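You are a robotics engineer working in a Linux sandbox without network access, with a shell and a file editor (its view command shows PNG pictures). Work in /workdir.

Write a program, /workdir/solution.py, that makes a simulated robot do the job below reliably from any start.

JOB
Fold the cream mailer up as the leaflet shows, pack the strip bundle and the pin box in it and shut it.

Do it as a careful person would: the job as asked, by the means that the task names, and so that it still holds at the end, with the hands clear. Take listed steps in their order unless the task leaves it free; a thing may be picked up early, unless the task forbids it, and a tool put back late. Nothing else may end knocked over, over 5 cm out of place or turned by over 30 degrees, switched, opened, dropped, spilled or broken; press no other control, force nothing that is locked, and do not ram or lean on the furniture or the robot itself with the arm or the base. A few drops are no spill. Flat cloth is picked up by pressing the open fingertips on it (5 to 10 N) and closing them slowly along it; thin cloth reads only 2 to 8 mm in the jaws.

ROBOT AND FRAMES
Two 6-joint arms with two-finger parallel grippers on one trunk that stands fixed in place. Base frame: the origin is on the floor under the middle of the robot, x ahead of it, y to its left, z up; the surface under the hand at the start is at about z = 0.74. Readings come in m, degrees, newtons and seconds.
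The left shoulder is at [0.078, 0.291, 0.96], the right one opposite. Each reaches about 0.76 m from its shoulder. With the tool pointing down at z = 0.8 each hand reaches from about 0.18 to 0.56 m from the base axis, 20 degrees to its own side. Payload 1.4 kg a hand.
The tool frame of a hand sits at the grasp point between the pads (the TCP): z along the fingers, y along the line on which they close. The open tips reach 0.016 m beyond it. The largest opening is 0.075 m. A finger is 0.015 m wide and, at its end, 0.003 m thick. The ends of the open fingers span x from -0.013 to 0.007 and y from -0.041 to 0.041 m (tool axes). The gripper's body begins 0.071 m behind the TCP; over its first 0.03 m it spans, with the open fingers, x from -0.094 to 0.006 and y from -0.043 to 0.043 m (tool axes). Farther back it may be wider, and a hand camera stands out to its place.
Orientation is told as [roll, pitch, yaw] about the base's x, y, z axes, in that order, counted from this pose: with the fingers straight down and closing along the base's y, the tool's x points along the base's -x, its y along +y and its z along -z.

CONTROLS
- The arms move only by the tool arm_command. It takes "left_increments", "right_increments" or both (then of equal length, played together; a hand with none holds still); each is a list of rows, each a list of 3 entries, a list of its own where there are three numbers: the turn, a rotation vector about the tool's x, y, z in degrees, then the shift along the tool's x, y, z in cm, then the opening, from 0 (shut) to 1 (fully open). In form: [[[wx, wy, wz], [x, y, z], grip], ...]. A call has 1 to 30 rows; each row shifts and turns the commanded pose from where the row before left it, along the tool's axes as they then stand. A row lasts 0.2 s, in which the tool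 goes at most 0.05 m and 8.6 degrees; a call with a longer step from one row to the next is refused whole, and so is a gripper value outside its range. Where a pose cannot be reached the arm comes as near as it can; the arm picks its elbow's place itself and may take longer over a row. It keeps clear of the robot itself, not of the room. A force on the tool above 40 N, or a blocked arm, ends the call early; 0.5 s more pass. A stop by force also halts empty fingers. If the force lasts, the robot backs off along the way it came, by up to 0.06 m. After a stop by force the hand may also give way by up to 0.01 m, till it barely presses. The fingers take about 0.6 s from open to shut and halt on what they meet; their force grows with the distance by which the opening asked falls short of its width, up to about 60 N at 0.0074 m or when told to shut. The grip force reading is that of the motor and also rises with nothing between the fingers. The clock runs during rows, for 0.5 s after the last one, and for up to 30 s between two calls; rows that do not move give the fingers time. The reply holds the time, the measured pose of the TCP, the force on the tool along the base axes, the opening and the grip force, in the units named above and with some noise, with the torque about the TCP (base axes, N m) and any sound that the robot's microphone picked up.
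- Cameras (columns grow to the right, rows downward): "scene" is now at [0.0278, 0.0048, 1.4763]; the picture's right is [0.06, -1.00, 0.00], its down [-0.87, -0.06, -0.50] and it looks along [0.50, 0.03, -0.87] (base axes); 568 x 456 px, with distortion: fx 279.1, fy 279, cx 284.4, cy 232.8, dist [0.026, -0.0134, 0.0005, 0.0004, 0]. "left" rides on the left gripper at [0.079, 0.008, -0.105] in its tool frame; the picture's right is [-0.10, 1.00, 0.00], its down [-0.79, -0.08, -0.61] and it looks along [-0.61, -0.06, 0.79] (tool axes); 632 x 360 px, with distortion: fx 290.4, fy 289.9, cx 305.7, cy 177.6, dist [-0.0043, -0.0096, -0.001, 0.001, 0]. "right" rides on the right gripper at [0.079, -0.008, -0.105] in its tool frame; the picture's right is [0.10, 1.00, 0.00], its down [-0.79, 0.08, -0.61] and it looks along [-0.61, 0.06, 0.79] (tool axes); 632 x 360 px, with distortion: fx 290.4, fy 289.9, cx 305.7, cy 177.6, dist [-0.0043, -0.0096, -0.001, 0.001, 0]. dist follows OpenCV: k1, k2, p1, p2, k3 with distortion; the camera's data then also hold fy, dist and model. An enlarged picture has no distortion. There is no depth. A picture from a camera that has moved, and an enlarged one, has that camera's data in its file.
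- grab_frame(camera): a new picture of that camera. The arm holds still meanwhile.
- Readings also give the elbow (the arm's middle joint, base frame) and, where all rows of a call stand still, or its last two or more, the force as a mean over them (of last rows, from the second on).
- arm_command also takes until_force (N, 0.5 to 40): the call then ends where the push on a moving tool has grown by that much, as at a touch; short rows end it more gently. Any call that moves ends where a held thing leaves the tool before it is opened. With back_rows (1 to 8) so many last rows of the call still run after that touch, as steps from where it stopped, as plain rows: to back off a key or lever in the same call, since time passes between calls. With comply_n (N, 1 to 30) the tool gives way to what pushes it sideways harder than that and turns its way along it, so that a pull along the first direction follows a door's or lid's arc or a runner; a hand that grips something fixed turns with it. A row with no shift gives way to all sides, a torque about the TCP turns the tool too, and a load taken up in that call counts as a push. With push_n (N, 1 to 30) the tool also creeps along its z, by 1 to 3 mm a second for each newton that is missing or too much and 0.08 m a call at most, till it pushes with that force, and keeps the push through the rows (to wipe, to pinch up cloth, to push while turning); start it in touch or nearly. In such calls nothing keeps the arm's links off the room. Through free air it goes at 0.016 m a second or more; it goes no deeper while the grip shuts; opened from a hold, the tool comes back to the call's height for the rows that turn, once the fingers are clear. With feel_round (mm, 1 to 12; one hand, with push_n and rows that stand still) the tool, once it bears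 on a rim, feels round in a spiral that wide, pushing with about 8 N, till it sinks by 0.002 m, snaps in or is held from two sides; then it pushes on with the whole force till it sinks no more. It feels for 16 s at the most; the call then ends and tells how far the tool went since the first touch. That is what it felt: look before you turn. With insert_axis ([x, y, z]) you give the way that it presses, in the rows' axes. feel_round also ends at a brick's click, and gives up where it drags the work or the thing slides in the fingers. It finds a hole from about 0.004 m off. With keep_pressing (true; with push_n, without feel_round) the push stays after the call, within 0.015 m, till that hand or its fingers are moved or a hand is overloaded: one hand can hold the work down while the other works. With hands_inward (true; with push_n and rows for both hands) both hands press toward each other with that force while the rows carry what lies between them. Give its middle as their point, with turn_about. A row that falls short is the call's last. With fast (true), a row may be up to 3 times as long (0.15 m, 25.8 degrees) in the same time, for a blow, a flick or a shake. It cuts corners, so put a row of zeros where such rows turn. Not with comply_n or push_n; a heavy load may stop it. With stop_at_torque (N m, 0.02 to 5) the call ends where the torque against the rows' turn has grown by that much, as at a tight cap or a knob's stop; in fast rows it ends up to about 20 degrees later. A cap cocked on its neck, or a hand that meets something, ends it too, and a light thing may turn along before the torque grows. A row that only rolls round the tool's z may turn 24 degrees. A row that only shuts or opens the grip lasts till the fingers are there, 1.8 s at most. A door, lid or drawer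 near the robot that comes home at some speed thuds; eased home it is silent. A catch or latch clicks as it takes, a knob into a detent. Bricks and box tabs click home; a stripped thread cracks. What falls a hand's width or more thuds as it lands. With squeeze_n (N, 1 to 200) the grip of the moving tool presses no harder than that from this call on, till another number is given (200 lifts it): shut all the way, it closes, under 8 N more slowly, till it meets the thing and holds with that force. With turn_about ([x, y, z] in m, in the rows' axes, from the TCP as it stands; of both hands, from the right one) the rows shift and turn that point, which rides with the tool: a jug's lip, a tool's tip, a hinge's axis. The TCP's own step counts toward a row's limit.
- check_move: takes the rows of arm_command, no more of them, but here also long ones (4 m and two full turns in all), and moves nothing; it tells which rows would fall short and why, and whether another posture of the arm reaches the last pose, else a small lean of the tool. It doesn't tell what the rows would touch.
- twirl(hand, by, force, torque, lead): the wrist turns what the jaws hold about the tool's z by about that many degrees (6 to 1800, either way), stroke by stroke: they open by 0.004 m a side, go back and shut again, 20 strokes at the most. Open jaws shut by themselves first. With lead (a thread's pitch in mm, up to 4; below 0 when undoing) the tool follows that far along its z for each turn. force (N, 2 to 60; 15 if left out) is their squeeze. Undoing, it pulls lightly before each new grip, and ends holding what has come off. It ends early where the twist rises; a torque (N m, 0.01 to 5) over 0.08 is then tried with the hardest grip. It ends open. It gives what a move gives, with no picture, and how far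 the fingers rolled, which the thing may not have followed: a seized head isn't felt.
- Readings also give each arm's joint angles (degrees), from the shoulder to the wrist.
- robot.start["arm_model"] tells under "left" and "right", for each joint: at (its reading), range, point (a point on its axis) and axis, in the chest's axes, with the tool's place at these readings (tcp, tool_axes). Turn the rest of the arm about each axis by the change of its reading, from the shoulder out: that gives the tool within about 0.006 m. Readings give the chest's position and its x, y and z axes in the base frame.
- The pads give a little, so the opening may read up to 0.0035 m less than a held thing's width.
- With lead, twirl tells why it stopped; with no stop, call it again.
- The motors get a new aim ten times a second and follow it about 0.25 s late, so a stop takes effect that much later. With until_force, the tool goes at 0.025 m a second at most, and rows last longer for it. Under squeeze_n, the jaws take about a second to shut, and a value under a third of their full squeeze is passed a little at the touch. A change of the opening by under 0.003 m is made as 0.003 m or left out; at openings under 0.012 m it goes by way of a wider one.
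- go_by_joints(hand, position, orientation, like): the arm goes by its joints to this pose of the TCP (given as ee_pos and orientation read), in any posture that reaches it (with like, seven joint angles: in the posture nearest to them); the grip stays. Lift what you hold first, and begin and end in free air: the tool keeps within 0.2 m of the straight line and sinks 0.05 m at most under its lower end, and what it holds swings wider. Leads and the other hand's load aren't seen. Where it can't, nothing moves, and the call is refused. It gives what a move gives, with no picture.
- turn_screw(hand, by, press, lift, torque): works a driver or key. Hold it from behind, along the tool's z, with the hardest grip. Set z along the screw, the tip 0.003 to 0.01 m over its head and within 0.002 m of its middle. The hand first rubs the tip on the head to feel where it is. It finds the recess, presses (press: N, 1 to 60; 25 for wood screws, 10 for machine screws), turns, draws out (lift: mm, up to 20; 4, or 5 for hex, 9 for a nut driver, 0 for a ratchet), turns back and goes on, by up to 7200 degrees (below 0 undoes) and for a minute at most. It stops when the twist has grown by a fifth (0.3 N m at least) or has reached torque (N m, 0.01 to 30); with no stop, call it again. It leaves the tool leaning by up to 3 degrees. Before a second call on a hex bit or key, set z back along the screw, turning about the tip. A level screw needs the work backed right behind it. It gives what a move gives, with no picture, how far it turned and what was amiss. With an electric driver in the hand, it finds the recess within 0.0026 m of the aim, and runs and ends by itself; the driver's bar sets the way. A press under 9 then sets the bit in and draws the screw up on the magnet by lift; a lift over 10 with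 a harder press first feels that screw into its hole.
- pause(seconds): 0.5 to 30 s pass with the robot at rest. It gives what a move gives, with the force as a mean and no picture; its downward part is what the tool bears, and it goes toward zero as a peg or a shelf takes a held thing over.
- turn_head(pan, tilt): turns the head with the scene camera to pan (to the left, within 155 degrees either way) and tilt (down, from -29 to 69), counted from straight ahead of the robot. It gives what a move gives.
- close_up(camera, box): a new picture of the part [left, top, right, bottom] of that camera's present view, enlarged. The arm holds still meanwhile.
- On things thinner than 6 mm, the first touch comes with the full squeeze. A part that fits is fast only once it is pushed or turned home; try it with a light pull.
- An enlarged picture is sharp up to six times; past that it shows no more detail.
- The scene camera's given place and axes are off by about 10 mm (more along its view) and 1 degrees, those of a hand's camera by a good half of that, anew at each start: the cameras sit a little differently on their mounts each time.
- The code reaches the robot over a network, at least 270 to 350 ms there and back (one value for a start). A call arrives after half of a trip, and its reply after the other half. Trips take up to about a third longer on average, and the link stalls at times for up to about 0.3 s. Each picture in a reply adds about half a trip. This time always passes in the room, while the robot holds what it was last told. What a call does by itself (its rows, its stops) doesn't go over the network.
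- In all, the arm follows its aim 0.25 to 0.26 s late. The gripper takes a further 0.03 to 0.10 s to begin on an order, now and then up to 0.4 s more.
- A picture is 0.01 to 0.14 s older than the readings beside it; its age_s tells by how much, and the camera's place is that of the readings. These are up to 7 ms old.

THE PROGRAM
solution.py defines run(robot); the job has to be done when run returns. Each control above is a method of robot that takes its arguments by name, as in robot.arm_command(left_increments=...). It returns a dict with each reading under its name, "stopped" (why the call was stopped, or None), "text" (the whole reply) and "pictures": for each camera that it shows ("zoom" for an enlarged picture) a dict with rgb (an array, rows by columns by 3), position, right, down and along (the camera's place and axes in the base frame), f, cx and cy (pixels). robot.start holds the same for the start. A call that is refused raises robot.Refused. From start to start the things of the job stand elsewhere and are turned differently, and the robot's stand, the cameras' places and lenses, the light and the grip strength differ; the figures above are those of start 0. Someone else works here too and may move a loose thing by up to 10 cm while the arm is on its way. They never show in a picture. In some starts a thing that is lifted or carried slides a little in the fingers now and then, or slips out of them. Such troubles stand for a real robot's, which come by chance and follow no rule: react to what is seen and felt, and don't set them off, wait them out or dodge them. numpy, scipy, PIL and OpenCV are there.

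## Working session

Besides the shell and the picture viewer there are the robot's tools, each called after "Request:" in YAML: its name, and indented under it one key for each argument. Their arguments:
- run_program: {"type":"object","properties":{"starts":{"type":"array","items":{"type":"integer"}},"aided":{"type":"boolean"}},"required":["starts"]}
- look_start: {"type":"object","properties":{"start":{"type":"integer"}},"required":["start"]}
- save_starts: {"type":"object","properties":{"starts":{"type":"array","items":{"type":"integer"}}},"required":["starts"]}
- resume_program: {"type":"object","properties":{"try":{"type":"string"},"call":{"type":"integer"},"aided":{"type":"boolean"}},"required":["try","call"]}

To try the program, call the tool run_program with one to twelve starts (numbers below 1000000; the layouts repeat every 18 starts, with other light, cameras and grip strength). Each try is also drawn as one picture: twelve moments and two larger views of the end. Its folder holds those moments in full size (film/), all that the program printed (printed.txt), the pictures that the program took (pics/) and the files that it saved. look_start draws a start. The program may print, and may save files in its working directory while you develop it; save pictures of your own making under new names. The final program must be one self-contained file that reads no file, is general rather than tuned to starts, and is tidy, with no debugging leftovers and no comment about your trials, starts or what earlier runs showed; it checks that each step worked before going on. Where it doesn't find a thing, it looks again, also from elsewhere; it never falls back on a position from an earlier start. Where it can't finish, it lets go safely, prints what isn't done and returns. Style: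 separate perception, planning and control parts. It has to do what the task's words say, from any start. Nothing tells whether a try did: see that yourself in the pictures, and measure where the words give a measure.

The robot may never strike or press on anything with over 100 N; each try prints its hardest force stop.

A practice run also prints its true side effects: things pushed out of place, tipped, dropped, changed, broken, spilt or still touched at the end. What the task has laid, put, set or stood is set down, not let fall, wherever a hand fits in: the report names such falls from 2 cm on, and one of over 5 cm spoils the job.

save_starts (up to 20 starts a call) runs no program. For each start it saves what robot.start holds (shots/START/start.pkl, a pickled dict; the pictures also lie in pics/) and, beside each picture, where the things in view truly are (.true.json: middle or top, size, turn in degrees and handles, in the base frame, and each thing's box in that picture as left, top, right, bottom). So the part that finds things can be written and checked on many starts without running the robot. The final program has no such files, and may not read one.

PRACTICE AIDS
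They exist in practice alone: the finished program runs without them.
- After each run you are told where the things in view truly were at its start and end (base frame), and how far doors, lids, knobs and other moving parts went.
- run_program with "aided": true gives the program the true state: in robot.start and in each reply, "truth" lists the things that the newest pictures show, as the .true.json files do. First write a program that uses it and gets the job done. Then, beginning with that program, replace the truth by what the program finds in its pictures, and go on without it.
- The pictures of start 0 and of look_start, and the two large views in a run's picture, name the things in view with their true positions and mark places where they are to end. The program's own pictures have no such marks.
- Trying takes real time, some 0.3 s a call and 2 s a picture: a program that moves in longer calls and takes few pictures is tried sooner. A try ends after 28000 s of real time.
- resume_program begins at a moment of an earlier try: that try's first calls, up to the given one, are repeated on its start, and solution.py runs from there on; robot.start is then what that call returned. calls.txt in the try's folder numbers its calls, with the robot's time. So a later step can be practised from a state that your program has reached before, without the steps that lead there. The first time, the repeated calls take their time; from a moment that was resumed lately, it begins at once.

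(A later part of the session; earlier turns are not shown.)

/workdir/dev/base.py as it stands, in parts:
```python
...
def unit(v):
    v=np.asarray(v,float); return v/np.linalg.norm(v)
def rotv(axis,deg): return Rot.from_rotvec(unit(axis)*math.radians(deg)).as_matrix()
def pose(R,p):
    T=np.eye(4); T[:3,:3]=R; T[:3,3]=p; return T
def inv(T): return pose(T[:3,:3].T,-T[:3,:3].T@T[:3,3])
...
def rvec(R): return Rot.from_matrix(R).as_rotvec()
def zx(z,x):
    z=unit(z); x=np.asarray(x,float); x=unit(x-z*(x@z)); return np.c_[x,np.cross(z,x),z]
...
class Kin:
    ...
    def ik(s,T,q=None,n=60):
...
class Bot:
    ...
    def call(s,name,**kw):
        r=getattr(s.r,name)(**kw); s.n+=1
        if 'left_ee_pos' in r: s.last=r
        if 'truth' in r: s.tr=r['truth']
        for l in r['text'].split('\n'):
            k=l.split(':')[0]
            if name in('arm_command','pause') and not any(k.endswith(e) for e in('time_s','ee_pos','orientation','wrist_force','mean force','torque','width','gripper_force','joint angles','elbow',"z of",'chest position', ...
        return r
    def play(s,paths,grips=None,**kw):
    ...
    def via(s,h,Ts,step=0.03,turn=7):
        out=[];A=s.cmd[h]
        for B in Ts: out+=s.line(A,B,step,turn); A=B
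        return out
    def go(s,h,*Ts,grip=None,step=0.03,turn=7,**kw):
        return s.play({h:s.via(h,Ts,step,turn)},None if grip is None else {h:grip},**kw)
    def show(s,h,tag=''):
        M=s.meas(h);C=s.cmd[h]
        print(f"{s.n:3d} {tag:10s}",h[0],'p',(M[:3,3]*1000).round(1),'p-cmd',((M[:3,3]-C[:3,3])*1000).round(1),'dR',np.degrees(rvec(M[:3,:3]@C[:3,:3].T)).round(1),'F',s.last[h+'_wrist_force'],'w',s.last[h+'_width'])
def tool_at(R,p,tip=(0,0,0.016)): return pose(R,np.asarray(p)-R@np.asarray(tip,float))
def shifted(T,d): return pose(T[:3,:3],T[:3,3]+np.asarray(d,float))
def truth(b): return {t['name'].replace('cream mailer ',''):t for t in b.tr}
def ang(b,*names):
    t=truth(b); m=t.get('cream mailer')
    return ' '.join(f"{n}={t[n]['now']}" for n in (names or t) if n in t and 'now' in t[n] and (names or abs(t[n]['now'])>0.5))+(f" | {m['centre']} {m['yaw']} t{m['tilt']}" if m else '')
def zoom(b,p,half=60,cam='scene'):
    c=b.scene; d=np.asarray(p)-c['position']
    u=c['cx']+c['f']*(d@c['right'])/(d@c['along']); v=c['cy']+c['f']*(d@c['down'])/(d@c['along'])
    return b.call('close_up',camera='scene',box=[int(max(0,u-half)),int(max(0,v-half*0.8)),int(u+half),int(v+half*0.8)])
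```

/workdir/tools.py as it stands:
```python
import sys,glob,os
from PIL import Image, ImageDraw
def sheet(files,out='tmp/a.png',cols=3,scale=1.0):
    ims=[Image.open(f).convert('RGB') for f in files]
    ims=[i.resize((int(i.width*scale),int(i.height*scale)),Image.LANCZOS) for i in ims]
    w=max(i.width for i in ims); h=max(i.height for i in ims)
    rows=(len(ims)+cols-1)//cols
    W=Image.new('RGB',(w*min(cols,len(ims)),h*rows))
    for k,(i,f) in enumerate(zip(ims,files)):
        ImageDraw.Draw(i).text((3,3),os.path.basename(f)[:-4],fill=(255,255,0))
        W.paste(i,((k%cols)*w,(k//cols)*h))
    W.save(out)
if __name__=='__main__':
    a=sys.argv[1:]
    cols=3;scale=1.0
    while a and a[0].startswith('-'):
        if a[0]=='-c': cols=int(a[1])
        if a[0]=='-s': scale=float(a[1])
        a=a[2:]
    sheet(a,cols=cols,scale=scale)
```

```bash
cd /workdir && cat > dev/e2.py <<'EOF'
def run(robot):
    b=Bot(robot)
    B=pose(rotv([0,0,1],-86.6),[0.429,0.177,0.7415]); ex,ey,ez=B[:3,:3].T
    def P(x,y,z): return B[:3,3]+B[:3,:3]@np.array([x,y,z])/1000
    zoom(b,P(-60,0,0),70)
    H=P(80,0,0)
    rad=unit(np.r_[(H-[0.06,-0.3,0])[:2],0])
    Rr=zx(rad*math.sin(0.65)-ez*math.cos(0.65),-rad)
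    th=math.radians(20); z=ex*math.sin(th)-ez*math.cos(th)
    Rl=zx(z,-ey)
    tip=np.array([0,0.039*np.sign(-Rl[2,1]),0.016])
    b.play({'right':b.via('right',[tool_at(Rr,H+ez*0.15),tool_at(Rr,H+ez*0.010)]),'left':b.via('left',[tool_at(Rl,P(-230,0,120),tip),tool_at(Rl,P(-230,0,15),tip)])},{'right':0,'left':1})
    b.show('right');b.show('left')
    r=b.play({'right':[b.cmd['right']]*10},push_n=14,keep_pressing=True,insert_axis=(Rr.T@[0,0,-1]).tolist()); b.show('right','push')
    r=b.go('left',shifted(b.cmd['left'],[0,0,-0.04]),step=0.003,until_force=4); b.show('left','touch'); b.show('right')
    for i in range(8):
        b.play({'left':[shifted(b.cmd['left'],ex*0.004)]}); b.show('left','in')
        if b.last['left_wrist_force'][1]>8: break
    b.call('grab_frame',camera='left'); print(ang(b))
    T0=b.cmd['left']; p0=inv(B)@T0@np.r_[tip,1]; print(p0)
    N=('left outer wall','left wall top','left inner wall')
    for a in range(5,80,5):
        r=-p0[0]*1000-93.3
        q=P(-93.3-r*math.cos(math.radians(a)),0,p0[2]*1000+r*math.sin(math.radians(a)))
        b.play({'left':[tool_at(Rl,q,tip)]}); b.show('left',f'arc{a} '+ang(b,*N).split('|')[0].replace('left ',''))
        if a in (20,50): b.call('grab_frame',camera='left')
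        if a==50: break
    b.go('left',shifted(b.cmd['left'],-ex*0.08)); print(ang(b))
    b.call('pause',seconds=5); print(ang(b)); zoom(b,P(0,0,0),80)
EOF
cat dev/base.py dev/e2.py > solution.py
```

```text
(no output)
```

Request:
run_program:
  starts: [7]
  aided: true

```text
start 7: the program ran to its end; ended at 40 s after 28 calls; force stops 0; side effects: kit box is still touched; picture: runs/010_start7/film.png
truly, at the start (base frame, m): cream mailer middle [0.429, 0.177, 0.741], turned -87.0 degrees; strip bundle middle [0.494, -0.152, 0.756], turned -78.0 degrees; cream mailer inside top [0.433, 0.177, 0.743], turned -87.0 degrees; pin box middle [0.405, -0.17, 0.756], turned -85.0 degrees; cream mailer left inner wall middle [0.419, 0.365, 0.741], turned to 0.0 degrees (shut 90.0, open 0.0); cream mailer left front ear middle [0.338, 0.287, 0.741], turned to -0.0 degrees (shut 90.0, open 0.0); cream mailer left wall top middle [0.42, 0.332, 0.741], turned to 0.0 degrees (shut 90.0, open 0.0); cream mailer left outer wall middle [0.422, 0.3, 0.741], turned to -0.0 degrees (shut 90.0, open 0.0); cream mailer left back ear middle [0.507, 0.296, 0.741], turned to 0.0 degrees (shut 90.0, open 0.0); cream mailer front wall middle [0.343, 0.172, 0.741], turned to 0.0 degrees (shut 90.0, open 0.0); black order tray middle [0.449, -0.159, 0.745], turned -81.0 degrees
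truly, at the end (base frame, m): cream mailer middle [0.449, 0.196, 0.741], turned -86.0 degrees; strip bundle middle [0.494, -0.152, 0.756], turned -78.0 degrees; cream mailer inside top [0.453, 0.196, 0.743], turned -86.0 degrees; pin box middle [0.405, -0.17, 0.756], turned -85.0 degrees; cream mailer right outer wall middle [0.458, 0.073, 0.742], turned to 0.1 degrees (shut 90.0, open 0.0); cream mailer right wall top middle [0.46, 0.041, 0.742], turned to -0.0 degrees (shut 90.0, open 0.0); cream mailer right back ear middle [0.542, 0.088, 0.742], turned to 0.0 degrees (shut 90.0, open 0.0); cream mailer right front ear middle [0.373, 0.075, 0.742], turned to 0.0 degrees (shut 90.0, open 0.0); cream mailer right inner wall middle [0.463, 0.008, 0.742], turned to -0.0 degrees (shut 90.0, open 0.0); cream mailer left inner wall middle [0.435, 0.384, 0.742], turned to -0.1 degrees (shut 90.0, open 0.0); cream mailer left wall top middle [0.438, 0.351, 0.742], turned to -0.2 degrees (shut 90.0, open 0.0); cream mailer back wall middle [0.535, 0.202, 0.741], turned to 0.0 degrees (shut 90.0, open 0.0); cream mailer front wall middle [0.364, 0.19, 0.742], turned to 0.0 degrees (shut 90.0, open 0.0); cream mailer left outer wall middle [0.44, 0.319, 0.742], turned to 0.1 degrees (shut 90.0, open 0.0); cream mailer left front ear middle [0.356, 0.304, 0.742], turned to -0.0 degrees (shut 90.0, open 0.0); cream mailer right lid wing middle [0.627, 0.105, 0.742], turned to 0.0 degrees (shut 90.0, open 0.0)
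truly, parts that move: cream mailer left inner wall turns from 90 (shut) to 0 (open) degrees: 0 at the start, -0.1 to 7.5 on the way, -0.1 at the end; cream mailer left front ear turns from 90 (shut) to 0 (open) degrees: -0 at the start, -0 to -0 on the way, -0 at the end; cream mailer left wall top turns from 90 (shut) to 0 (open) degrees: 0 at the start, -0.2 to 7.9 on the way, -0.2 at the end; cream mailer left outer wall turns from 90 (shut) to 0 (open) degrees: -0 at the start, -0 to 3.4 on the way, 0.1 at the end; cream mailer left back ear turns from 90 (shut) to 0 (open) degrees: 0 at the start, 0 to 0 on the way, 0 at the end; cream mailer front wall turns from 90 (shut) to 0 (open) degrees: 0 at the start, 0 to 0 on the way, 0 at the end; cream mailer right outer wall turns from 90 (shut) to 0 (open) degrees: -0 at the start, -0 to 0.1 on the way, 0.1 at the end; cream mailer right wall top turns from 90 (shut) to 0 (open) degrees: 0 at the start, 0 to 0 on the way, -0 at the end
, -9.5, 15.6] w 0.0
  5 in         l p [416.5 378.3 770.2] p-cmd [0.2 3.1 0. ] dR [0. 0. 0.] F [0.0, 1.1, -0.5] w 0.075
  6 in         l p [417.9 378.5 769.2] p-cmd [ 1.3  7.3 -1. ] dR [ 0.7 -0.2  0. ] F [4.7, 4.7, -0.5] w 0.075
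  7 in         l p [417.8 377.8 768.8] p-cmd [ 1.  10.6 -1.4] dR [1.2 0.1 0.1] F [3.9, 4.0, 0.0] w 0.075
  8 in         l p [417.7 377.2 768.3] p-cmd [ 0.7 14.  -1.9] dR [ 2.  -0.1  0.1] F [4.0, 5.8, 0.3] w 0.075
  9 in         l p [417.6 376.5 767.7] p-cmd [ 0.3 17.3 -2.5] dR [2.7 0.1 0.1] F [3.1, 5.2, -0.1] w 0.075
 10 in         l p [417.6 375.8 767.3] p-cmd [ 0.1 20.6 -2.9] dR [3.5 0.1 0.1] F [1.3, 5.7, 0.3] w 0.075
 11 in         l p [418.  375.1 767.1] p-cmd [ 0.2 23.9 -3.1] dR [4.2 0.3 0.2] F [3.5, 7.0, -0.8] w 0.075
 12 in         l p [418.  374.5 766.5] p-cmd [ 0.  27.2 -3.7] dR [5.  0.3 0.2] F [2.3, 7.9, -0.6] w 0.075
 | [0.447, 0.195, 0.741] -86.0 t0
[-0.202  -0.0008  0.0005  1.    ]
 14 arc5 outer wall=1.5 wall top=0.7 inner wall=0.6  l p [418.6 374.  771.5] p-cmd [-0.3 26.9 -8.4] dR [ 5.5 -0.1  0.1] F [1.0, 5.5, -1.9] w 0.075
 15 arc10 outer wall=3.0 wall top=3.9 inner wall=3.7  l p [419.2 373.  780.9] p-cmd [ 0.2 27.1 -8.4] dR [ 5.6 -0.5  0.1] F [0.4, 5.2, -1.7] w 0.075
 16 arc15 outer wall=3.4 wall top=7.9 inner wall=7.5  l p [419.  371.1 789.7] p-cmd [-0.1 27.3 -8.8] dR [ 5.6 -0.5  0.1] F [-4.4, 3.6, -1.2] w 0.075
 17 arc20 outer wall=0.1 wall top=-0.2 inner wall=-0.1  l p [421.5 348.9 800.9] p-cmd [ 2.2  7.9 -6.7] dR [ 2.2 -0.6 -0.6] F [1.0, -0.5, -2.1] w 0.075
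 19 arc25 outer wall=0.1 wall top=-0.2 inner wall=-0.1  l p [417.9 341.1 808.3] p-cmd [-1.6  3.8 -8. ] dR [ 0.6  0.3 -0.1] F [-0.5, 1.4, -1.3] w 0.075
 20 arc30 outer wall=0.1 wall top=-0.2 inner wall=-0.1  l p [417.5 335.2 816.9] p-cmd [-2.2  2.2 -7.9] dR [ 0.5  0.3 -0.1] F [-0.2, 0.6, -2.6] w 0.075
 21 arc35 outer wall=0.1 wall top=-0.2 inner wall=-0.1  l p [417.  330.8 825. ] p-cmd [-3.   2.9 -7.8] dR [ 0.5  0.3 -0.1] F [1.3, 1.0, -1.4] w 0.075
 22 arc40 outer wall=0.1 wall top=-0.2 inner wall=-0.1  l p [416.6 325.1 832.8] p-cmd [-3.8  3.  -7.5] dR [ 0.5  0.4 -0.1] F [0.4, 1.5, -0.5] w 0.075
 23 arc45 outer wall=0.1 wall top=-0.2 inner wall=-0.1  l p [418.2 318.8 839.3] p-cmd [-2.6  3.1 -8. ] dR [ 0.5  0.3 -0.3] F [-0.9, 0.2, -3.0] w 0.075
 24 arc50 outer wall=0.1 wall top=-0.2 inner wall=-0.1  l p [418.6 311.1 845.3] p-cmd [-2.6  2.3 -8.4] dR [ 0.6  0.3 -0.3] F [-1.5, 0.6, -1.2] w 0.075
 | [0.449, 0.196, 0.741] -86.0 t0
 | [0.449, 0.196, 0.741] -86.0 t0
```

```bash
cd /workdir; head -n 12 runs/010*/printed.txt; python3 tools.py -c 2 -s 0.8 $(ls runs/010*/pics/*.png | tail -n +5)
```

```text
  2            r p [428.1  91.  774.3] p-cmd [ 1.   0.9 10.1] dR [ 0.8  0.  -0.3] F [-2.7, -3.2, 2.3] w 0.0
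  2            l p [417.4 380.  789.8] p-cmd [0.2 4.5 4.9] dR [ 0.5 -0.8 -0.1] F [-1.6, 0.8, 1.7] w 0.075
  3 push       r p [440.4 104.4 767.1] p-cmd [13.3 14.3  2.9] dR [ 3.9 -3.2 -0.2] F [-3.5, -5.3, 10.5] w 0.0
   # 4 stopped in row 9 (left hand): the force on the tool changed by as much as was asked; the commanded pose now lies on the row's line, as far along as the tool got
  4 touch      l p [416.1 379.2 770.2] p-cmd [0. 0. 0.] dR [0. 0. 0.] F [-1.3, -0.5, -0.9] w 0.075
  4            r p [446.2 109.1 766.4] p-cmd [19.1 19.   2.2] dR [ 5.1 -4.4 -0.3] F [-8.6, -9.5, 15.6] w 0.0
  5 in         l p [416.5 378.3 770.2] p-cmd [0.2 3.1 0. ] dR [0. 0. 0.] F [0.0, 1.1, -0.5] w 0.075
  6 in         l p [417.9 378.5 769.2] p-cmd [ 1.3  7.3 -1. ] dR [ 0.7 -0.2  0. ] F [4.7, 4.7, -0.5] w 0.075
  7 in         l p [417.8 377.8 768.8] p-cmd [ 1.  10.6 -1.4] dR [1.2 0.1 0.1] F [3.9, 4.0, 0.0] w 0.075
  8 in         l p [417.7 377.2 768.3] p-cmd [ 0.7 14.  -1.9] dR [ 2.  -0.1  0.1] F [4.0, 5.8, 0.3] w 0.075
  9 in         l p [417.6 376.5 767.7] p-cmd [ 0.3 17.3 -2.5] dR [2.7 0.1 0.1] F [3.1, 5.2, -0.1] w 0.075
 10 in         l p [417.6 375.8 767.3] p-cmd [ 0.1 20.6 -2.9] dR [3.5 0.1 0.1] F [1.3, 5.7, 0.3] w 0.075
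```

View /workdir/tmp/a.png

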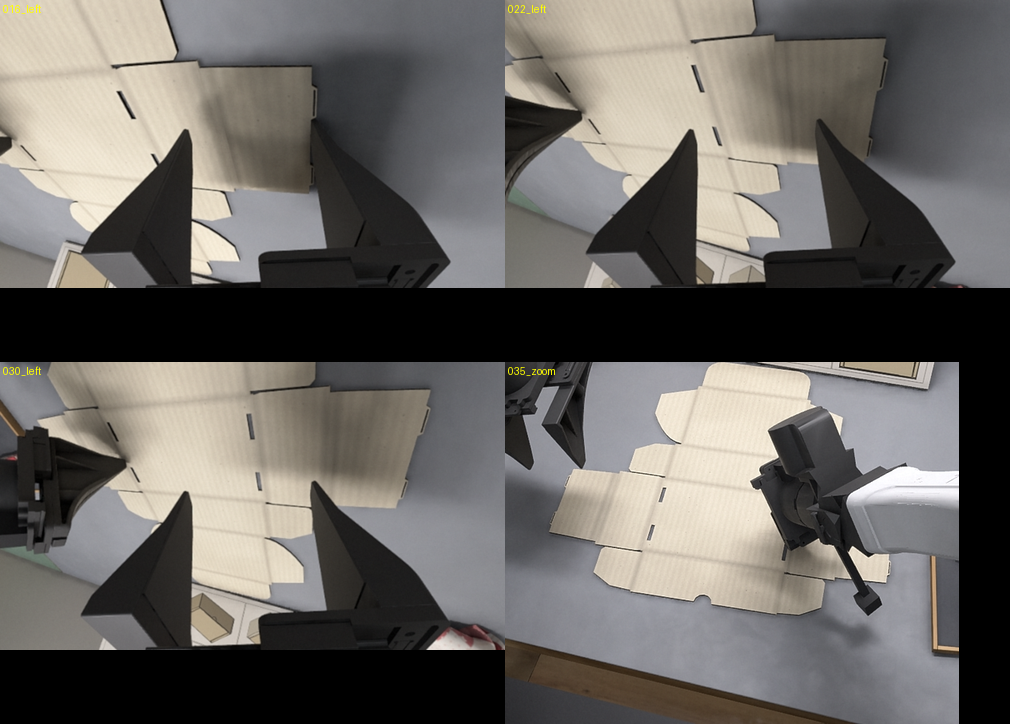

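```bash
cd /workdir
cat > dev/model.py <<'EOF'
# ---------------------------------------------------------------- the mailer
HALF = 0.0015   # half the board's thickness


def _arc(cx, cy, rx, ry, a0, a1, n):
    return [(cx + rx * math.cos(a), cy + ry * math.sin(a)) for a in np.radians(np.linspace(a0, a1, n))]


def _mirror(pts):
    return [(-x, y) for x, y in pts]


def _panels():
    """name -> (parent, hinge point, hinge axis, outline in mm, indices of outline edges that are creases)."""
    notch = _arc(0, -115, 11, 11, 180, 0, 7)
    tuck = [(77.5, 225.3)] + _arc(52.5, 253.5, 25, 25, 0, 90, 5)
    out = {
        'floor': (None, (0, 0), (1, 0), [(-93.3, -56.5), (93.3, -56.5), (93.3, 56.5), (-93.3, 56.5)], (0, 1, 2, 3)),
        'front': ('floor', (0, -56.5), (-1, 0), [(-90, -56.5), (-90, -115)] + notch + [(90, -115), (90, -56.5)], (-1,)),
        'back': ('floor', (0, 56.5), (1, 0), [(90, 56.5), (90, 115.6), (-90, 115.6), (-90, 56.5)], (1, -1)),
        'lid': ('back', (0, 115.6), (1, 0), [(82, 115.6), (82, 225.3), (-82, 225.3), (-82, 115.6)], (0, 1, 2, 3)),
        'tuck': ('lid', (0, 225.3), (1, 0), tuck + _mirror(tuck)[::-1], (-1,)),
    }
    ear = [(89.8, 59.5), (139, 59.5), (142, 62.5), (142, 97), (117, 110.5), (89.8, 112.5)]
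    side = {
        'ear_f': ('front', 89.8, [(x, -y) for x, y in ear], (-1,)),
        'ear_b': ('back', 89.8, ear, (-1,)),
        'outer': ('floor', 93.3, [(93.3, -57.5), (152.2, -57.5), (152.2, 57.5), (93.3, 57.5)], (1, 3)),
        'top': ('outer', 152.2, [(152.2, -53.8), (158.8, -53.5), (158.8, 53.5), (152.2, 53.8)], (1, 3)),
        'inner': ('top', 158.8, [(158.8, -53.5), (216, -50.8), (216, 50.8), (158.8, 53.5)], (-1,)),
        'wing': ('lid', 82, [(82, 117), (90, 118.5), (100, 123), (110, 132), (120, 144.5), (131.8, 165),
                             (131.8, 202), (82, 220)], (-1,)),
    }
    for s, tag in ((1, '+'), (-1, '-')):
        for name, (parent, x, pts, creases) in side.items():
            parent += tag if parent in side else ''
            out[name + tag] = (parent, (s * x, 0), (0, -s), pts if s > 0 else _mirror(pts), creases)
    return out


PANELS = _panels()
NAMES = list(PANELS)
FOLDS = NAMES[1:]
SLOTS = [[(sx * 84.6, sy * 18.2), (sx * 89.2, sy * 18.2), (sx * 89.2, sy * 41.4), (sx * 84.6, sy * 41.4)]
         for sx in (1, -1) for sy in (1, -1)]
EOF
cat > tmp/fitflat.py <<'EOF'
# measure outline precisely from zoom picture: free camera pose, report per-edge residual in mm
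exec(open('/workdir/dev/base.py').read()); exec(open('/workdir/dev/model.py').read())
import cv2,json
from scipy.optimize import least_squares
from scipy.ndimage import map_coordinates
res={}
for f in ['runs/003_start7/pics/006_zoom','runs/006_start7/pics/001_zoom','runs/007_start7/pics/001_zoom']:
    import glob
    if not os.path.exists(f+'.json'): f=sorted(glob.glob(os.path.dirname(f)+'/*zoom.json'))[0][:-5]
    c={k:np.array(v) for k,v in json.load(open(f+'.json')).items()}
    im=cv2.imread(f+'.png').astype(float); g=im[...,2]
    def proj(P,x):
        P=(np.c_[P/1000,np.zeros(len(P))]@Rot.from_rotvec(x[:3]).as_matrix().T+x[3:])@rotv([0,0,1],-86.6).T+[0.429,0.177,0.743]
        d=P-c['position']; z=d@c['along']
        return np.stack([c['cx']+c['f']*(d@c['right'])/z,c['cy']+c['f']*(d@c['down'])/z],-1)
    pts=[];nr=[];ids=[]
    polys=[(n,np.array(p[3],float),[i%len(p[3]) for i in p[4]],1) for n,p in PANELS.items()]+[(f'slot{i}',np.array(s,float),[],-1) for i,s in enumerate(SLOTS)]
    for n,p,cr,sg in polys:
        area=np.sum(p[:,0]*np.roll(p[:,1],-1)-p[:,1]*np.roll(p[:,0],-1))
        for i in range(len(p)):
            if i in cr or (n in('front','back') and abs(p[i,0])==90 and abs(p[(i+1)%len(p),0])==90): continue
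            a,b=p[i],p[(i+1)%len(p)]; L=np.linalg.norm(b-a); t=(b-a)/L; nn=np.array([t[1],-t[0]])*np.sign(area)*sg
            for s in np.linspace(0.2,0.8,max(2,int(L/4))): pts.append(a+s*(b-a)); nr.append(nn); ids.append((n.rstrip('+-0123'),i,round(s*2)/2 if L>25 else 0.5))
    pts=np.array(pts);nr=np.array(nr); x=np.zeros(6)
    for rng in (8,5,3,2,2,2):
        ss=np.arange(-rng,rng,0.1)
        uv=proj((pts[:,None]+nr[:,None]*ss[None,:,None]).reshape(-1,2),x)
        v=map_coordinates(g,[uv[:,1]-0.0,uv[:,0]-0.0],order=3).reshape(len(pts),-1)
        d=v[:,:-8]-v[:,8:]; k=d.argmax(1); off=ss[k+4]
        tgt=proj(pts+nr*off[:,None],x); n2=proj(pts+nr*(off[:,None]+1),x)-tgt; tt=proj(pts+nr*off[:,None]+nr[:,::-1]*[1,-1],x)-tgt; n2=tt[:,::-1]*[1,-1]; n2/=np.linalg.norm(n2,axis=1)[:,None]
        x=least_squares(lambda x:((proj(pts,x)-tgt)*n2).sum(1),x,loss='cauchy',f_scale=0.7,x_scale=[1,1,1,.1,.1,.1]).x
    print(f,np.degrees(x[:3]),x[3:]*1000)
    for i,o in zip(ids,off): res.setdefault(i,[]).append(o)
cur=None
for k in sorted(res):
    if k[:2]!=cur: print('\n' if cur is None or k[0]!=cur[0] else ' | ',k[0] if cur is None or k[0]!=cur[0] else '',k[1],':',end='')
    cur=k[:2]; print(f' {np.median(res[k]):.1f}',end='')
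EOF
python3 tmp/fitflat.py
```

```text
runs/003_start7/pics/006_zoom [-0.0156 -0.4002  0.5889] [ 1.1219  0.0024 12.156 ]
runs/006_start7/pics/001_zoom [-0.0287 -0.3904  0.5937] [ 1.042   0.0922 12.1103]
runs/007_start7/pics/001_zoom [-0.0287 -0.3904  0.5937] [ 1.042   0.0922 12.1103]

 ear_b 0 : -0.2 -0.4 -0.6 |   1 : -0.9 |   2 : 0.1 0.0 0.1 |   3 : 0.7 0.8 1.0 |   4 : 1.1 1.0 0.8
 ear_f 0 : -0.0 0.0 0.0 |   1 : -0.6 |   2 : 0.0 0.0 -0.0 |   3 : 0.4 0.5 0.6 |   4 : 0.6 0.7 0.9
 front 1 : 0.2 0.1 0.1 |   2 : 0.2 |   3 : 0.3 |   4 : 0.1 |   5 : 0.1 |   6 : 0.0 |   7 : 0.0 |   8 : 0.1 0.1 0.1
 inner 0 : 0.1 -0.1 -0.1 |   1 : 0.6 -0.3 0.6 |   2 : 0.1 0.2 0.1
 outer 0 : 0.3 0.3 0.4 |   2 : 0.7 0.5 0.5
 slot 0 : -0.5 |   1 : 0.2 |   2 : -0.1 |   3 : -0.4
 top 0 : -0.0 |   2 : 0.1
 tuck 0 : -0.2 -0.2 -0.4 |   1 : 0.2 |   2 : 0.6 |   3 : 0.4 |   4 : -0.2 |   5 : -0.7 -0.7 -0.7 |   6 : -0.4 |   7 : 0.6 |   8 : 0.9 |   9 : 0.4 |   10 : -0.2 0.0 0.0
 wing 0 : -0.7 |   1 : -1.0 |   2 : -0.8 |   3 : -0.5 |   4 : 0.0 |   5 : -0.1 -0.1 -0.0 |   6 : -1.0 -1.1 -1.3
```

```bash
cd /workdir && python3 - <<'EOF'
s=open('dev/model.py').read()
s=s.replace("ear = [(89.8, 59.5), (139, 59.5), (142, 62.5), (142, 97), (117, 110.5), (89.8, 112.5)]","ear = [(89.8, 59.6), (138.2, 59.6), (142, 63.2), (142, 97.6), (117, 111.4), (89.8, 113.4)]")
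s=s.replace("57.5","58").replace("_arc(52.5, 253.5, 25, 25, 0, 90, 5)","_arc(53.4, 253.9, 24, 24, 0, 90, 5)").replace("(77.5, 225.3)","(77.4, 225.3)")
s=s.replace("(82, 117), (90, 118.5), (100, 123), (110, 132), (120, 144.5), (131.8, 165),","(82, 117.6), (90, 119.4), (99.5, 123.8), (109.5, 132.4), (120, 144.7), (131.8, 165),").replace("(131.8, 202), (82, 220)","(131.8, 201), (82, 218.7)")
s=s.replace("sy * 18.2","sy * 18.0").replace("(216, ","(215.7, ")
s+='''

class Shape:
    """Outlines of the panels in metres, with the points along their cut edges that the pictures are matched to."""

    def __init__(self):
        self.outline, self.hinge, self.below = {}, {}, {}
        points, normals, owners = [], [], []
        for k, (name, (parent, at, axis, outline, creases)) in enumerate(PANELS.items()):
            self.outline[name] = np.array(outline, float) / 1000
            self.hinge[name] = (np.r_[np.array(at) / 1000, 0], np.r_[np.array(axis, float), 0])
            self.below[name] = self.below[parent] + [name] if parent else []
            loops = [(self.outline[name], [c % len(outline) for c in creases], 1)]
            if name == 'floor':
                loops += [(np.array(slot) / 1000, [0, 2], -1) for slot in SLOTS]
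            if name in ('front', 'back'):
                loops[0][1].extend([0, len(outline) - 2])
            for loop, skip, side in loops:
                nxt = np.roll(loop, -1, 0)
                side *= np.sign(np.sum(loop[:, 0] * nxt[:, 1] - loop[:, 1] * nxt[:, 0]))
                for i, (a, b) in enumerate(zip(loop, nxt)):
                    if i in skip:
                        continue
                    length = np.linalg.norm(b - a)
                    count = max(1, round(length / 0.006))
                    for s in (np.arange(count) + 0.5) / count:
                        points.append(np.r_[a + s * (b - a), 0])
                        normals.append(side * np.array([b[1] - a[1], a[0] - b[0], 0]) / length)
                        owners.append(k)
        self.points, self.normals, self.owners = np.array(points), np.array(normals), np.array(owners)
        self.moved_by = np.array([[fold in self.below[name] for fold in FOLDS] for name in NAMES])


SHAPE = Shape()


class Mailer:
    """Where the mailer's floor lies (T) and how far each crease is folded (degrees)."""

    def __init__(self, T, angles=None):
        self.T = T.copy()
        self.angles = {name: 0.0 for name in FOLDS}
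        self.angles.update(angles or {})

    def with_angles(self, changes):
        return Mailer(self.T, {**self.angles, **changes})

    def frames(self):
        out = {'floor': self.T}
        for name in FOLDS:
            at, axis = SHAPE.hinge[name]
            R = rotv(axis, self.angles[name])
            out[name] = out[PANELS[name][0]] @ pose(R, at - R @ at)
        return out

    def at(self, x, y, z=0.0, panel='floor'):
        """The place of a point given in mm on the flat blank, carried along by a panel."""
        T = self.T if panel == 'floor' else self.frames()[panel]
        return T[:3, :3] @ np.array([x, y, z]) / 1000 + T[:3, 3]
'''
open('dev/model.py','w').write(s)
EOF
cat > dev/vision.py <<'EOF'
import cv2
from scipy.ndimage import map_coordinates


def twist(d, about):
    R = Rot.from_rotvec(d[:3]).as_matrix()
    return pose(R, about - R @ about + d[3:])


def untwist(A, B, about):
    """The small turn about a point and shift that take pose B to pose A."""
    D = A @ inv(B)
    return np.r_[rvec(D[:3, :3]), D[:3, :3] @ about + D[:3, 3] - about]


class View:
    """A picture, with its camera's lens and pose (x right, y down, z along)."""

    def __init__(self, pic):
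        self.rgb = np.asarray(pic['rgb'])
        U, _, V = np.linalg.svd(np.c_[pic['right'], pic['down'], pic['along']])
        self.told = pose(U @ V, pic['position'])
        self.T = self.told.copy()
        self.f = np.array([pic['f'], pic.get('fy', pic['f'])], float)
        self.c = np.array([pic['cx'], pic['cy']], float)
        self.dist = np.array(pic.get('dist', np.zeros(5)), float)
        self.size = np.array(self.rgb.shape[1::-1])
        smooth = cv2.GaussianBlur(self.rgb.astype(np.float32), (0, 0), 0.7)
        self.light = np.log(smooth[..., 0] + 25)
        self.hidden = np.zeros(self.rgb.shape[:2], bool)
        self.prior = None

    def local(self, P):
        return (P - self.T[:3, 3]) @ self.T[:3, :3]

    def pixel(self, C):
        z = np.maximum(C[..., 2], 1e-3)
        x, y = np.clip(C[..., 0] / z, -1.6, 1.6), np.clip(C[..., 1] / z, -1.6, 1.6)
        k1, k2, p1, p2, k3 = self.dist
        r2 = x * x + y * y
        k = 1 + r2 * (k1 + r2 * (k2 + r2 * k3))
        xy = np.stack([x * k + 2 * p1 * x * y + p2 * (r2 + 2 * x * x), y * k + p1 * (r2 + 2 * y * y) + 2 * p2 * x * y], -1)
        return xy * self.f + self.c

    def project(self, P):
        return self.pixel(self.local(P))

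    def rays(self, uv):
        uv = np.asarray(uv, float)
        C = np.concatenate([(uv - self.c) / self.f, np.ones(uv.shape[:-1] + (1,))], -1)
        for _ in range(5):
            C[..., :2] += (uv - self.pixel(C)) / self.f
        return C @ self.T[:3, :3].T

    def on_plane(self, uv, z):
        d = self.rays(uv)
        return self.T[:3, 3] + d * ((z - self.T[2, 3]) / d[..., 2:])

    def sample(self, image, uv):
        return map_coordinates(image, [uv[..., 1], uv[..., 0]], order=1, mode='nearest')

    def open_at(self, uv, margin=3):
        inside = np.all((uv > margin) & (uv < self.size - 1 - margin), -1)
        ij = np.clip(np.rint(uv).astype(int), 0, self.size - 1)
        return inside & ~self.hidden[ij[..., 1], ij[..., 0]]


def in_polygon(xy, loop):
    a, b = loop[None], np.roll(loop, -1, 0)[None]
    x, y = xy[:, :1], xy[:, 1:]
    spans = (a[..., 1] > y) != (b[..., 1] > y)
    cross = a[..., 0] + (y - a[..., 1]) * (b[..., 0] - a[..., 0]) / (b[..., 1] - a[..., 1] + 1e-12)
    return np.sum(spans & (x < cross), 1) % 2 == 1


def edge_points(mailer, view):
    """The cut edges as a view should show them: places, pixels, outward image normals, owners."""
    frames = mailer.frames()
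    F = np.array([frames[name] for name in NAMES])[SHAPE.owners]
    eye = view.T[:3, 3]
    P = np.einsum('nij,nj->ni', F[:, :3, :3], SHAPE.points) + F[:, :3, 3]
    ray = P - eye
    facing = -np.sum(ray * F[:, :3, 2], 1) / np.linalg.norm(ray, axis=1)
    P = P + F[:, :3, 2] * (HALF * np.sign(facing))[:, None]
    out = np.einsum('nij,nj->ni', F[:, :3, :3], SHAPE.normals)
    uv = view.project(P)
    ok = view.open_at(uv) & (view.local(P)[:, 2] > 0.03) & (np.abs(facing) > 0.08)
    for k, name in enumerate(NAMES):
        W = inv(frames[name])
        e, q = W[:3, :3] @ eye + W[:3, 3], P @ W[:3, :3].T + W[:3, 3]
        near = np.flatnonzero(ok & (SHAPE.owners != k) & (q[:, 2] * np.sign(e[2]) < 0.5 * HALF))
        s = (e[2] - HALF * np.sign(e[2])) / (e[2] - q[near, 2])
        ok[near[in_polygon(e[:2] + s[:, None] * (q[near, :2] - e[:2]), SHAPE.outline[name])]] = False
    along = view.project(P + 0.001 * np.cross(F[:, :3, 2], out)) - uv
    n = along[:, ::-1] * [1, -1] / (np.linalg.norm(along, axis=1, keepdims=True) + 1e-9)
    n *= np.sign(np.sum(n * (view.project(P + 0.001 * out) - uv), 1))[:, None]
    return P[ok], uv[ok], n[ok], SHAPE.owners[ok]


def find_edges(view, uv, n, reach):
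    """Along each normal, the offset in pixels of the best bright-to-dark step, and whether there is one."""
    s = np.arange(-reach - 1, reach + 1.01, 0.5)
    line = uv[:, None] + n[:, None] * s[None, :, None]
    t = n[:, None, ::-1] * [1, -1]
    value = sum(view.sample(view.light, line + k * t) for k in (-1.5, 0, 1.5)) / 3
    drop = value[:, :-4] - value[:, 4:]
    s = s[2:-2]
    peak = (drop[:, 1:-1] >= drop[:, :-2]) & (drop[:, 1:-1] >= drop[:, 2:]) & view.open_at(line[:, 3:-3])
    score = np.where(peak, np.minimum(drop[:, 1:-1], 0.2) * np.exp(-0.5 * (s[1:-1] / reach) ** 2), 0)
    k = score.argmax(1) + 1
    i = np.arange(len(k))
    a, b, c = drop[i, k - 1], drop[i, k], drop[i, k + 1]
    fine = np.clip(0.5 * (a - c) / np.minimum(a - 2 * b + c, -1e-9), -0.5, 0.5)
    return s[k] + 0.5 * fine, score.max(1) > 0.03


def fit(mailer, views, box_sd, angle_sd, reaches=(10, 6, 4, 3, 2, 2)):
    """Moves the mailer, its creases and the cameras till the cut edges lie on those in the pictures."""
    start, m = mailer, Mailer(mailer.T, mailer.angles)
    nf = len(FOLDS)
    size = 6 + nf + 6 * len(views)
    sd = np.r_[box_sd, np.radians([angle_sd.get(name, 0.01) for name in FOLDS])]
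    first = [v.T.copy() for v in views]
    for reach in reaches:
        matches = []
        for v in views:
            P, uv, n, owner = edge_points(m, v)
            offset, ok = find_edges(v, uv, n, reach) if len(P) else (np.zeros(0), np.zeros(0, bool))
            matches.append((P, n, owner, offset, ok))
        frames = m.frames()
        H0 = np.zeros((size, size))
        H0[:6 + nf, :6 + nf] = np.diag(1 / sd ** 2)
        gone = np.r_[untwist(m.T, start.T, m.T[:3, 3]), np.radians([m.angles[k] - start.angles[k] for k in FOLDS]),
                     np.zeros(6 * len(views))]
        rows, errors = [], []
        for i, (v, (P, n, owner, offset, ok)) in enumerate(zip(views, matches)):
            part = slice(6 + nf + 6 * i, 12 + nf + 6 * i)
            H0[part, part] = np.linalg.inv(v.prior)
            gone[part] = untwist(v.T, first[i], v.T[:3, 3])
            P, n, owner = P[ok], n[ok], owner[ok]
            C = v.local(P)
            nf_ = n * v.f
            g = (np.c_[nf_, -np.sum(nf_ * C[:, :2], 1) / C[:, 2]] / C[:, 2:]) @ v.T[:3, :3].T
            J = np.zeros((len(P), size))
            J[:, :6] = np.c_[np.cross(P - m.T[:3, 3], g), g]
            for j, name in enumerate(FOLDS):
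                T, (at, axis) = frames[name], SHAPE.hinge[name]
                J[:, 6 + j] = SHAPE.moved_by[owner, j] * (np.cross(P - T[:3, :3] @ at - T[:3, 3], g) @ (T[:3, :3] @ axis))
            J[:, part] = -np.c_[np.cross(P - v.T[:3, 3], g), g]
            rows.append(J)
            errors.append(offset[ok])
        J, e = np.vstack(rows), np.concatenate(errors)
        step = np.zeros(size)
        for scale in (reach, 0.5 * reach, 0.3 * reach, 0.3 * reach):
            w = 1 / (1 + ((e - J @ step) / max(scale, 0.7)) ** 2) ** 2 / max(1.0, 0.4 * reach) ** 2
            H = H0 + J.T @ (J * w[:, None])
            step = np.linalg.solve(H, J.T @ (w * e) - H0 @ gone)
        m.T = twist(step[:6], m.T[:3, 3]) @ m.T
        for j, name in enumerate(FOLDS):
            m.angles[name] += math.degrees(step[6 + j])
        for i, v in enumerate(views):
            v.T = twist(step[6 + nf + 6 * i:12 + nf + 6 * i], v.T[:3, 3]) @ v.T
    m.cov = np.linalg.inv(H)
    m.support = [(np.sum(ok & (np.abs(offset) < 1.2)), len(ok)) for _, _, _, offset, ok in matches]
    return m


def overlay(mailer, view, scale=1):
    im = cv2.resize(view.rgb, None, fx=scale, fy=scale, interpolation=cv2.INTER_CUBIC).copy()
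    im[cv2.resize(view.hidden.astype(np.uint8), None, fx=scale, fy=scale) > 0, 2] = 110
    P, uv, n, owner = edge_points(mailer, view)
    if len(P):
        offset, ok = find_edges(view, uv, n, 2)
        for p, good in zip((uv + 0.5) * scale - 0.5, ok & (np.abs(offset) < 1.2)):
            cv2.circle(im, tuple(np.rint(p * 8).astype(int)), 10, (0, 200, 0) if good else (255, 0, 0), -1, cv2.LINE_AA, 3)
    return im
EOF
cat > dev/e4.py <<'EOF'
def run(robot):
    b=Bot(robot); rng=np.random.default_rng(1)
    m=truth(b)['cream mailer']; c=np.array(m['centre'])
    K={h:Kin(robot.start['arm_model'][h],np.array(robot.start['chest position'])) for h in b.cmd}
    base={'left':np.array([0.06,0.3,0]),'right':np.array([0.06,-0.3,0])}
    park={'left':pose(zx([0,0,-1],[-.5,-1,0]),[0.2,0.55,0.98]),'right':pose(zx([0,0,-1],[-1,0,0]),[0.3,-0.4,0.98])}
    b.play({h:b.via(h,[park[h]]) for h in b.cmd})
    out=[]
    r=zoom(b,c,90); out.append(('scene',b.last,r['pictures']['zoom']))
    for h in ('left','right'):
        n=0
        while n<14:
            p=c+[rng.uniform(-.12,.08),rng.uniform(-.12,.1),rng.uniform(.05,.13)]
            rad=unit(np.r_[(p-base[h])[:2],0]); tan=np.cross([0,0,1],rad)
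            R=rotv(rad,rng.uniform(-45,45))@rotv(tan,-rng.uniform(0,30))@zx([0,0,-1],rotv([0,0,1],rng.uniform(-90,90))@-rad)
            T=pose(R,p); q,e=K[h].ik(T)
            cam=T[:3,3]+R@[0.079,0,-0.105]; look=R@[-0.61,0,0.79]
            if e>1e-3 or q[2]<20 or look[2]>-0.6 or cam[2]<0.85: continue
            if np.linalg.norm((cam+look*(0.74-cam[2])/look[2]-c)[:2])>0.1: continue
            n+=1
            b.go(h,T); r=b.call('grab_frame',camera=h); out.append((h,b.last,r['pictures'][h]))
        b.go(h,shifted(b.cmd[h],[0,0,0.08]),park[h])
    pickle.dump((robot.start,out),open('cal.pkl','wb'))
EOF
cat dev/base.py dev/e4.py > solution.py
```

```text
(no output)
```

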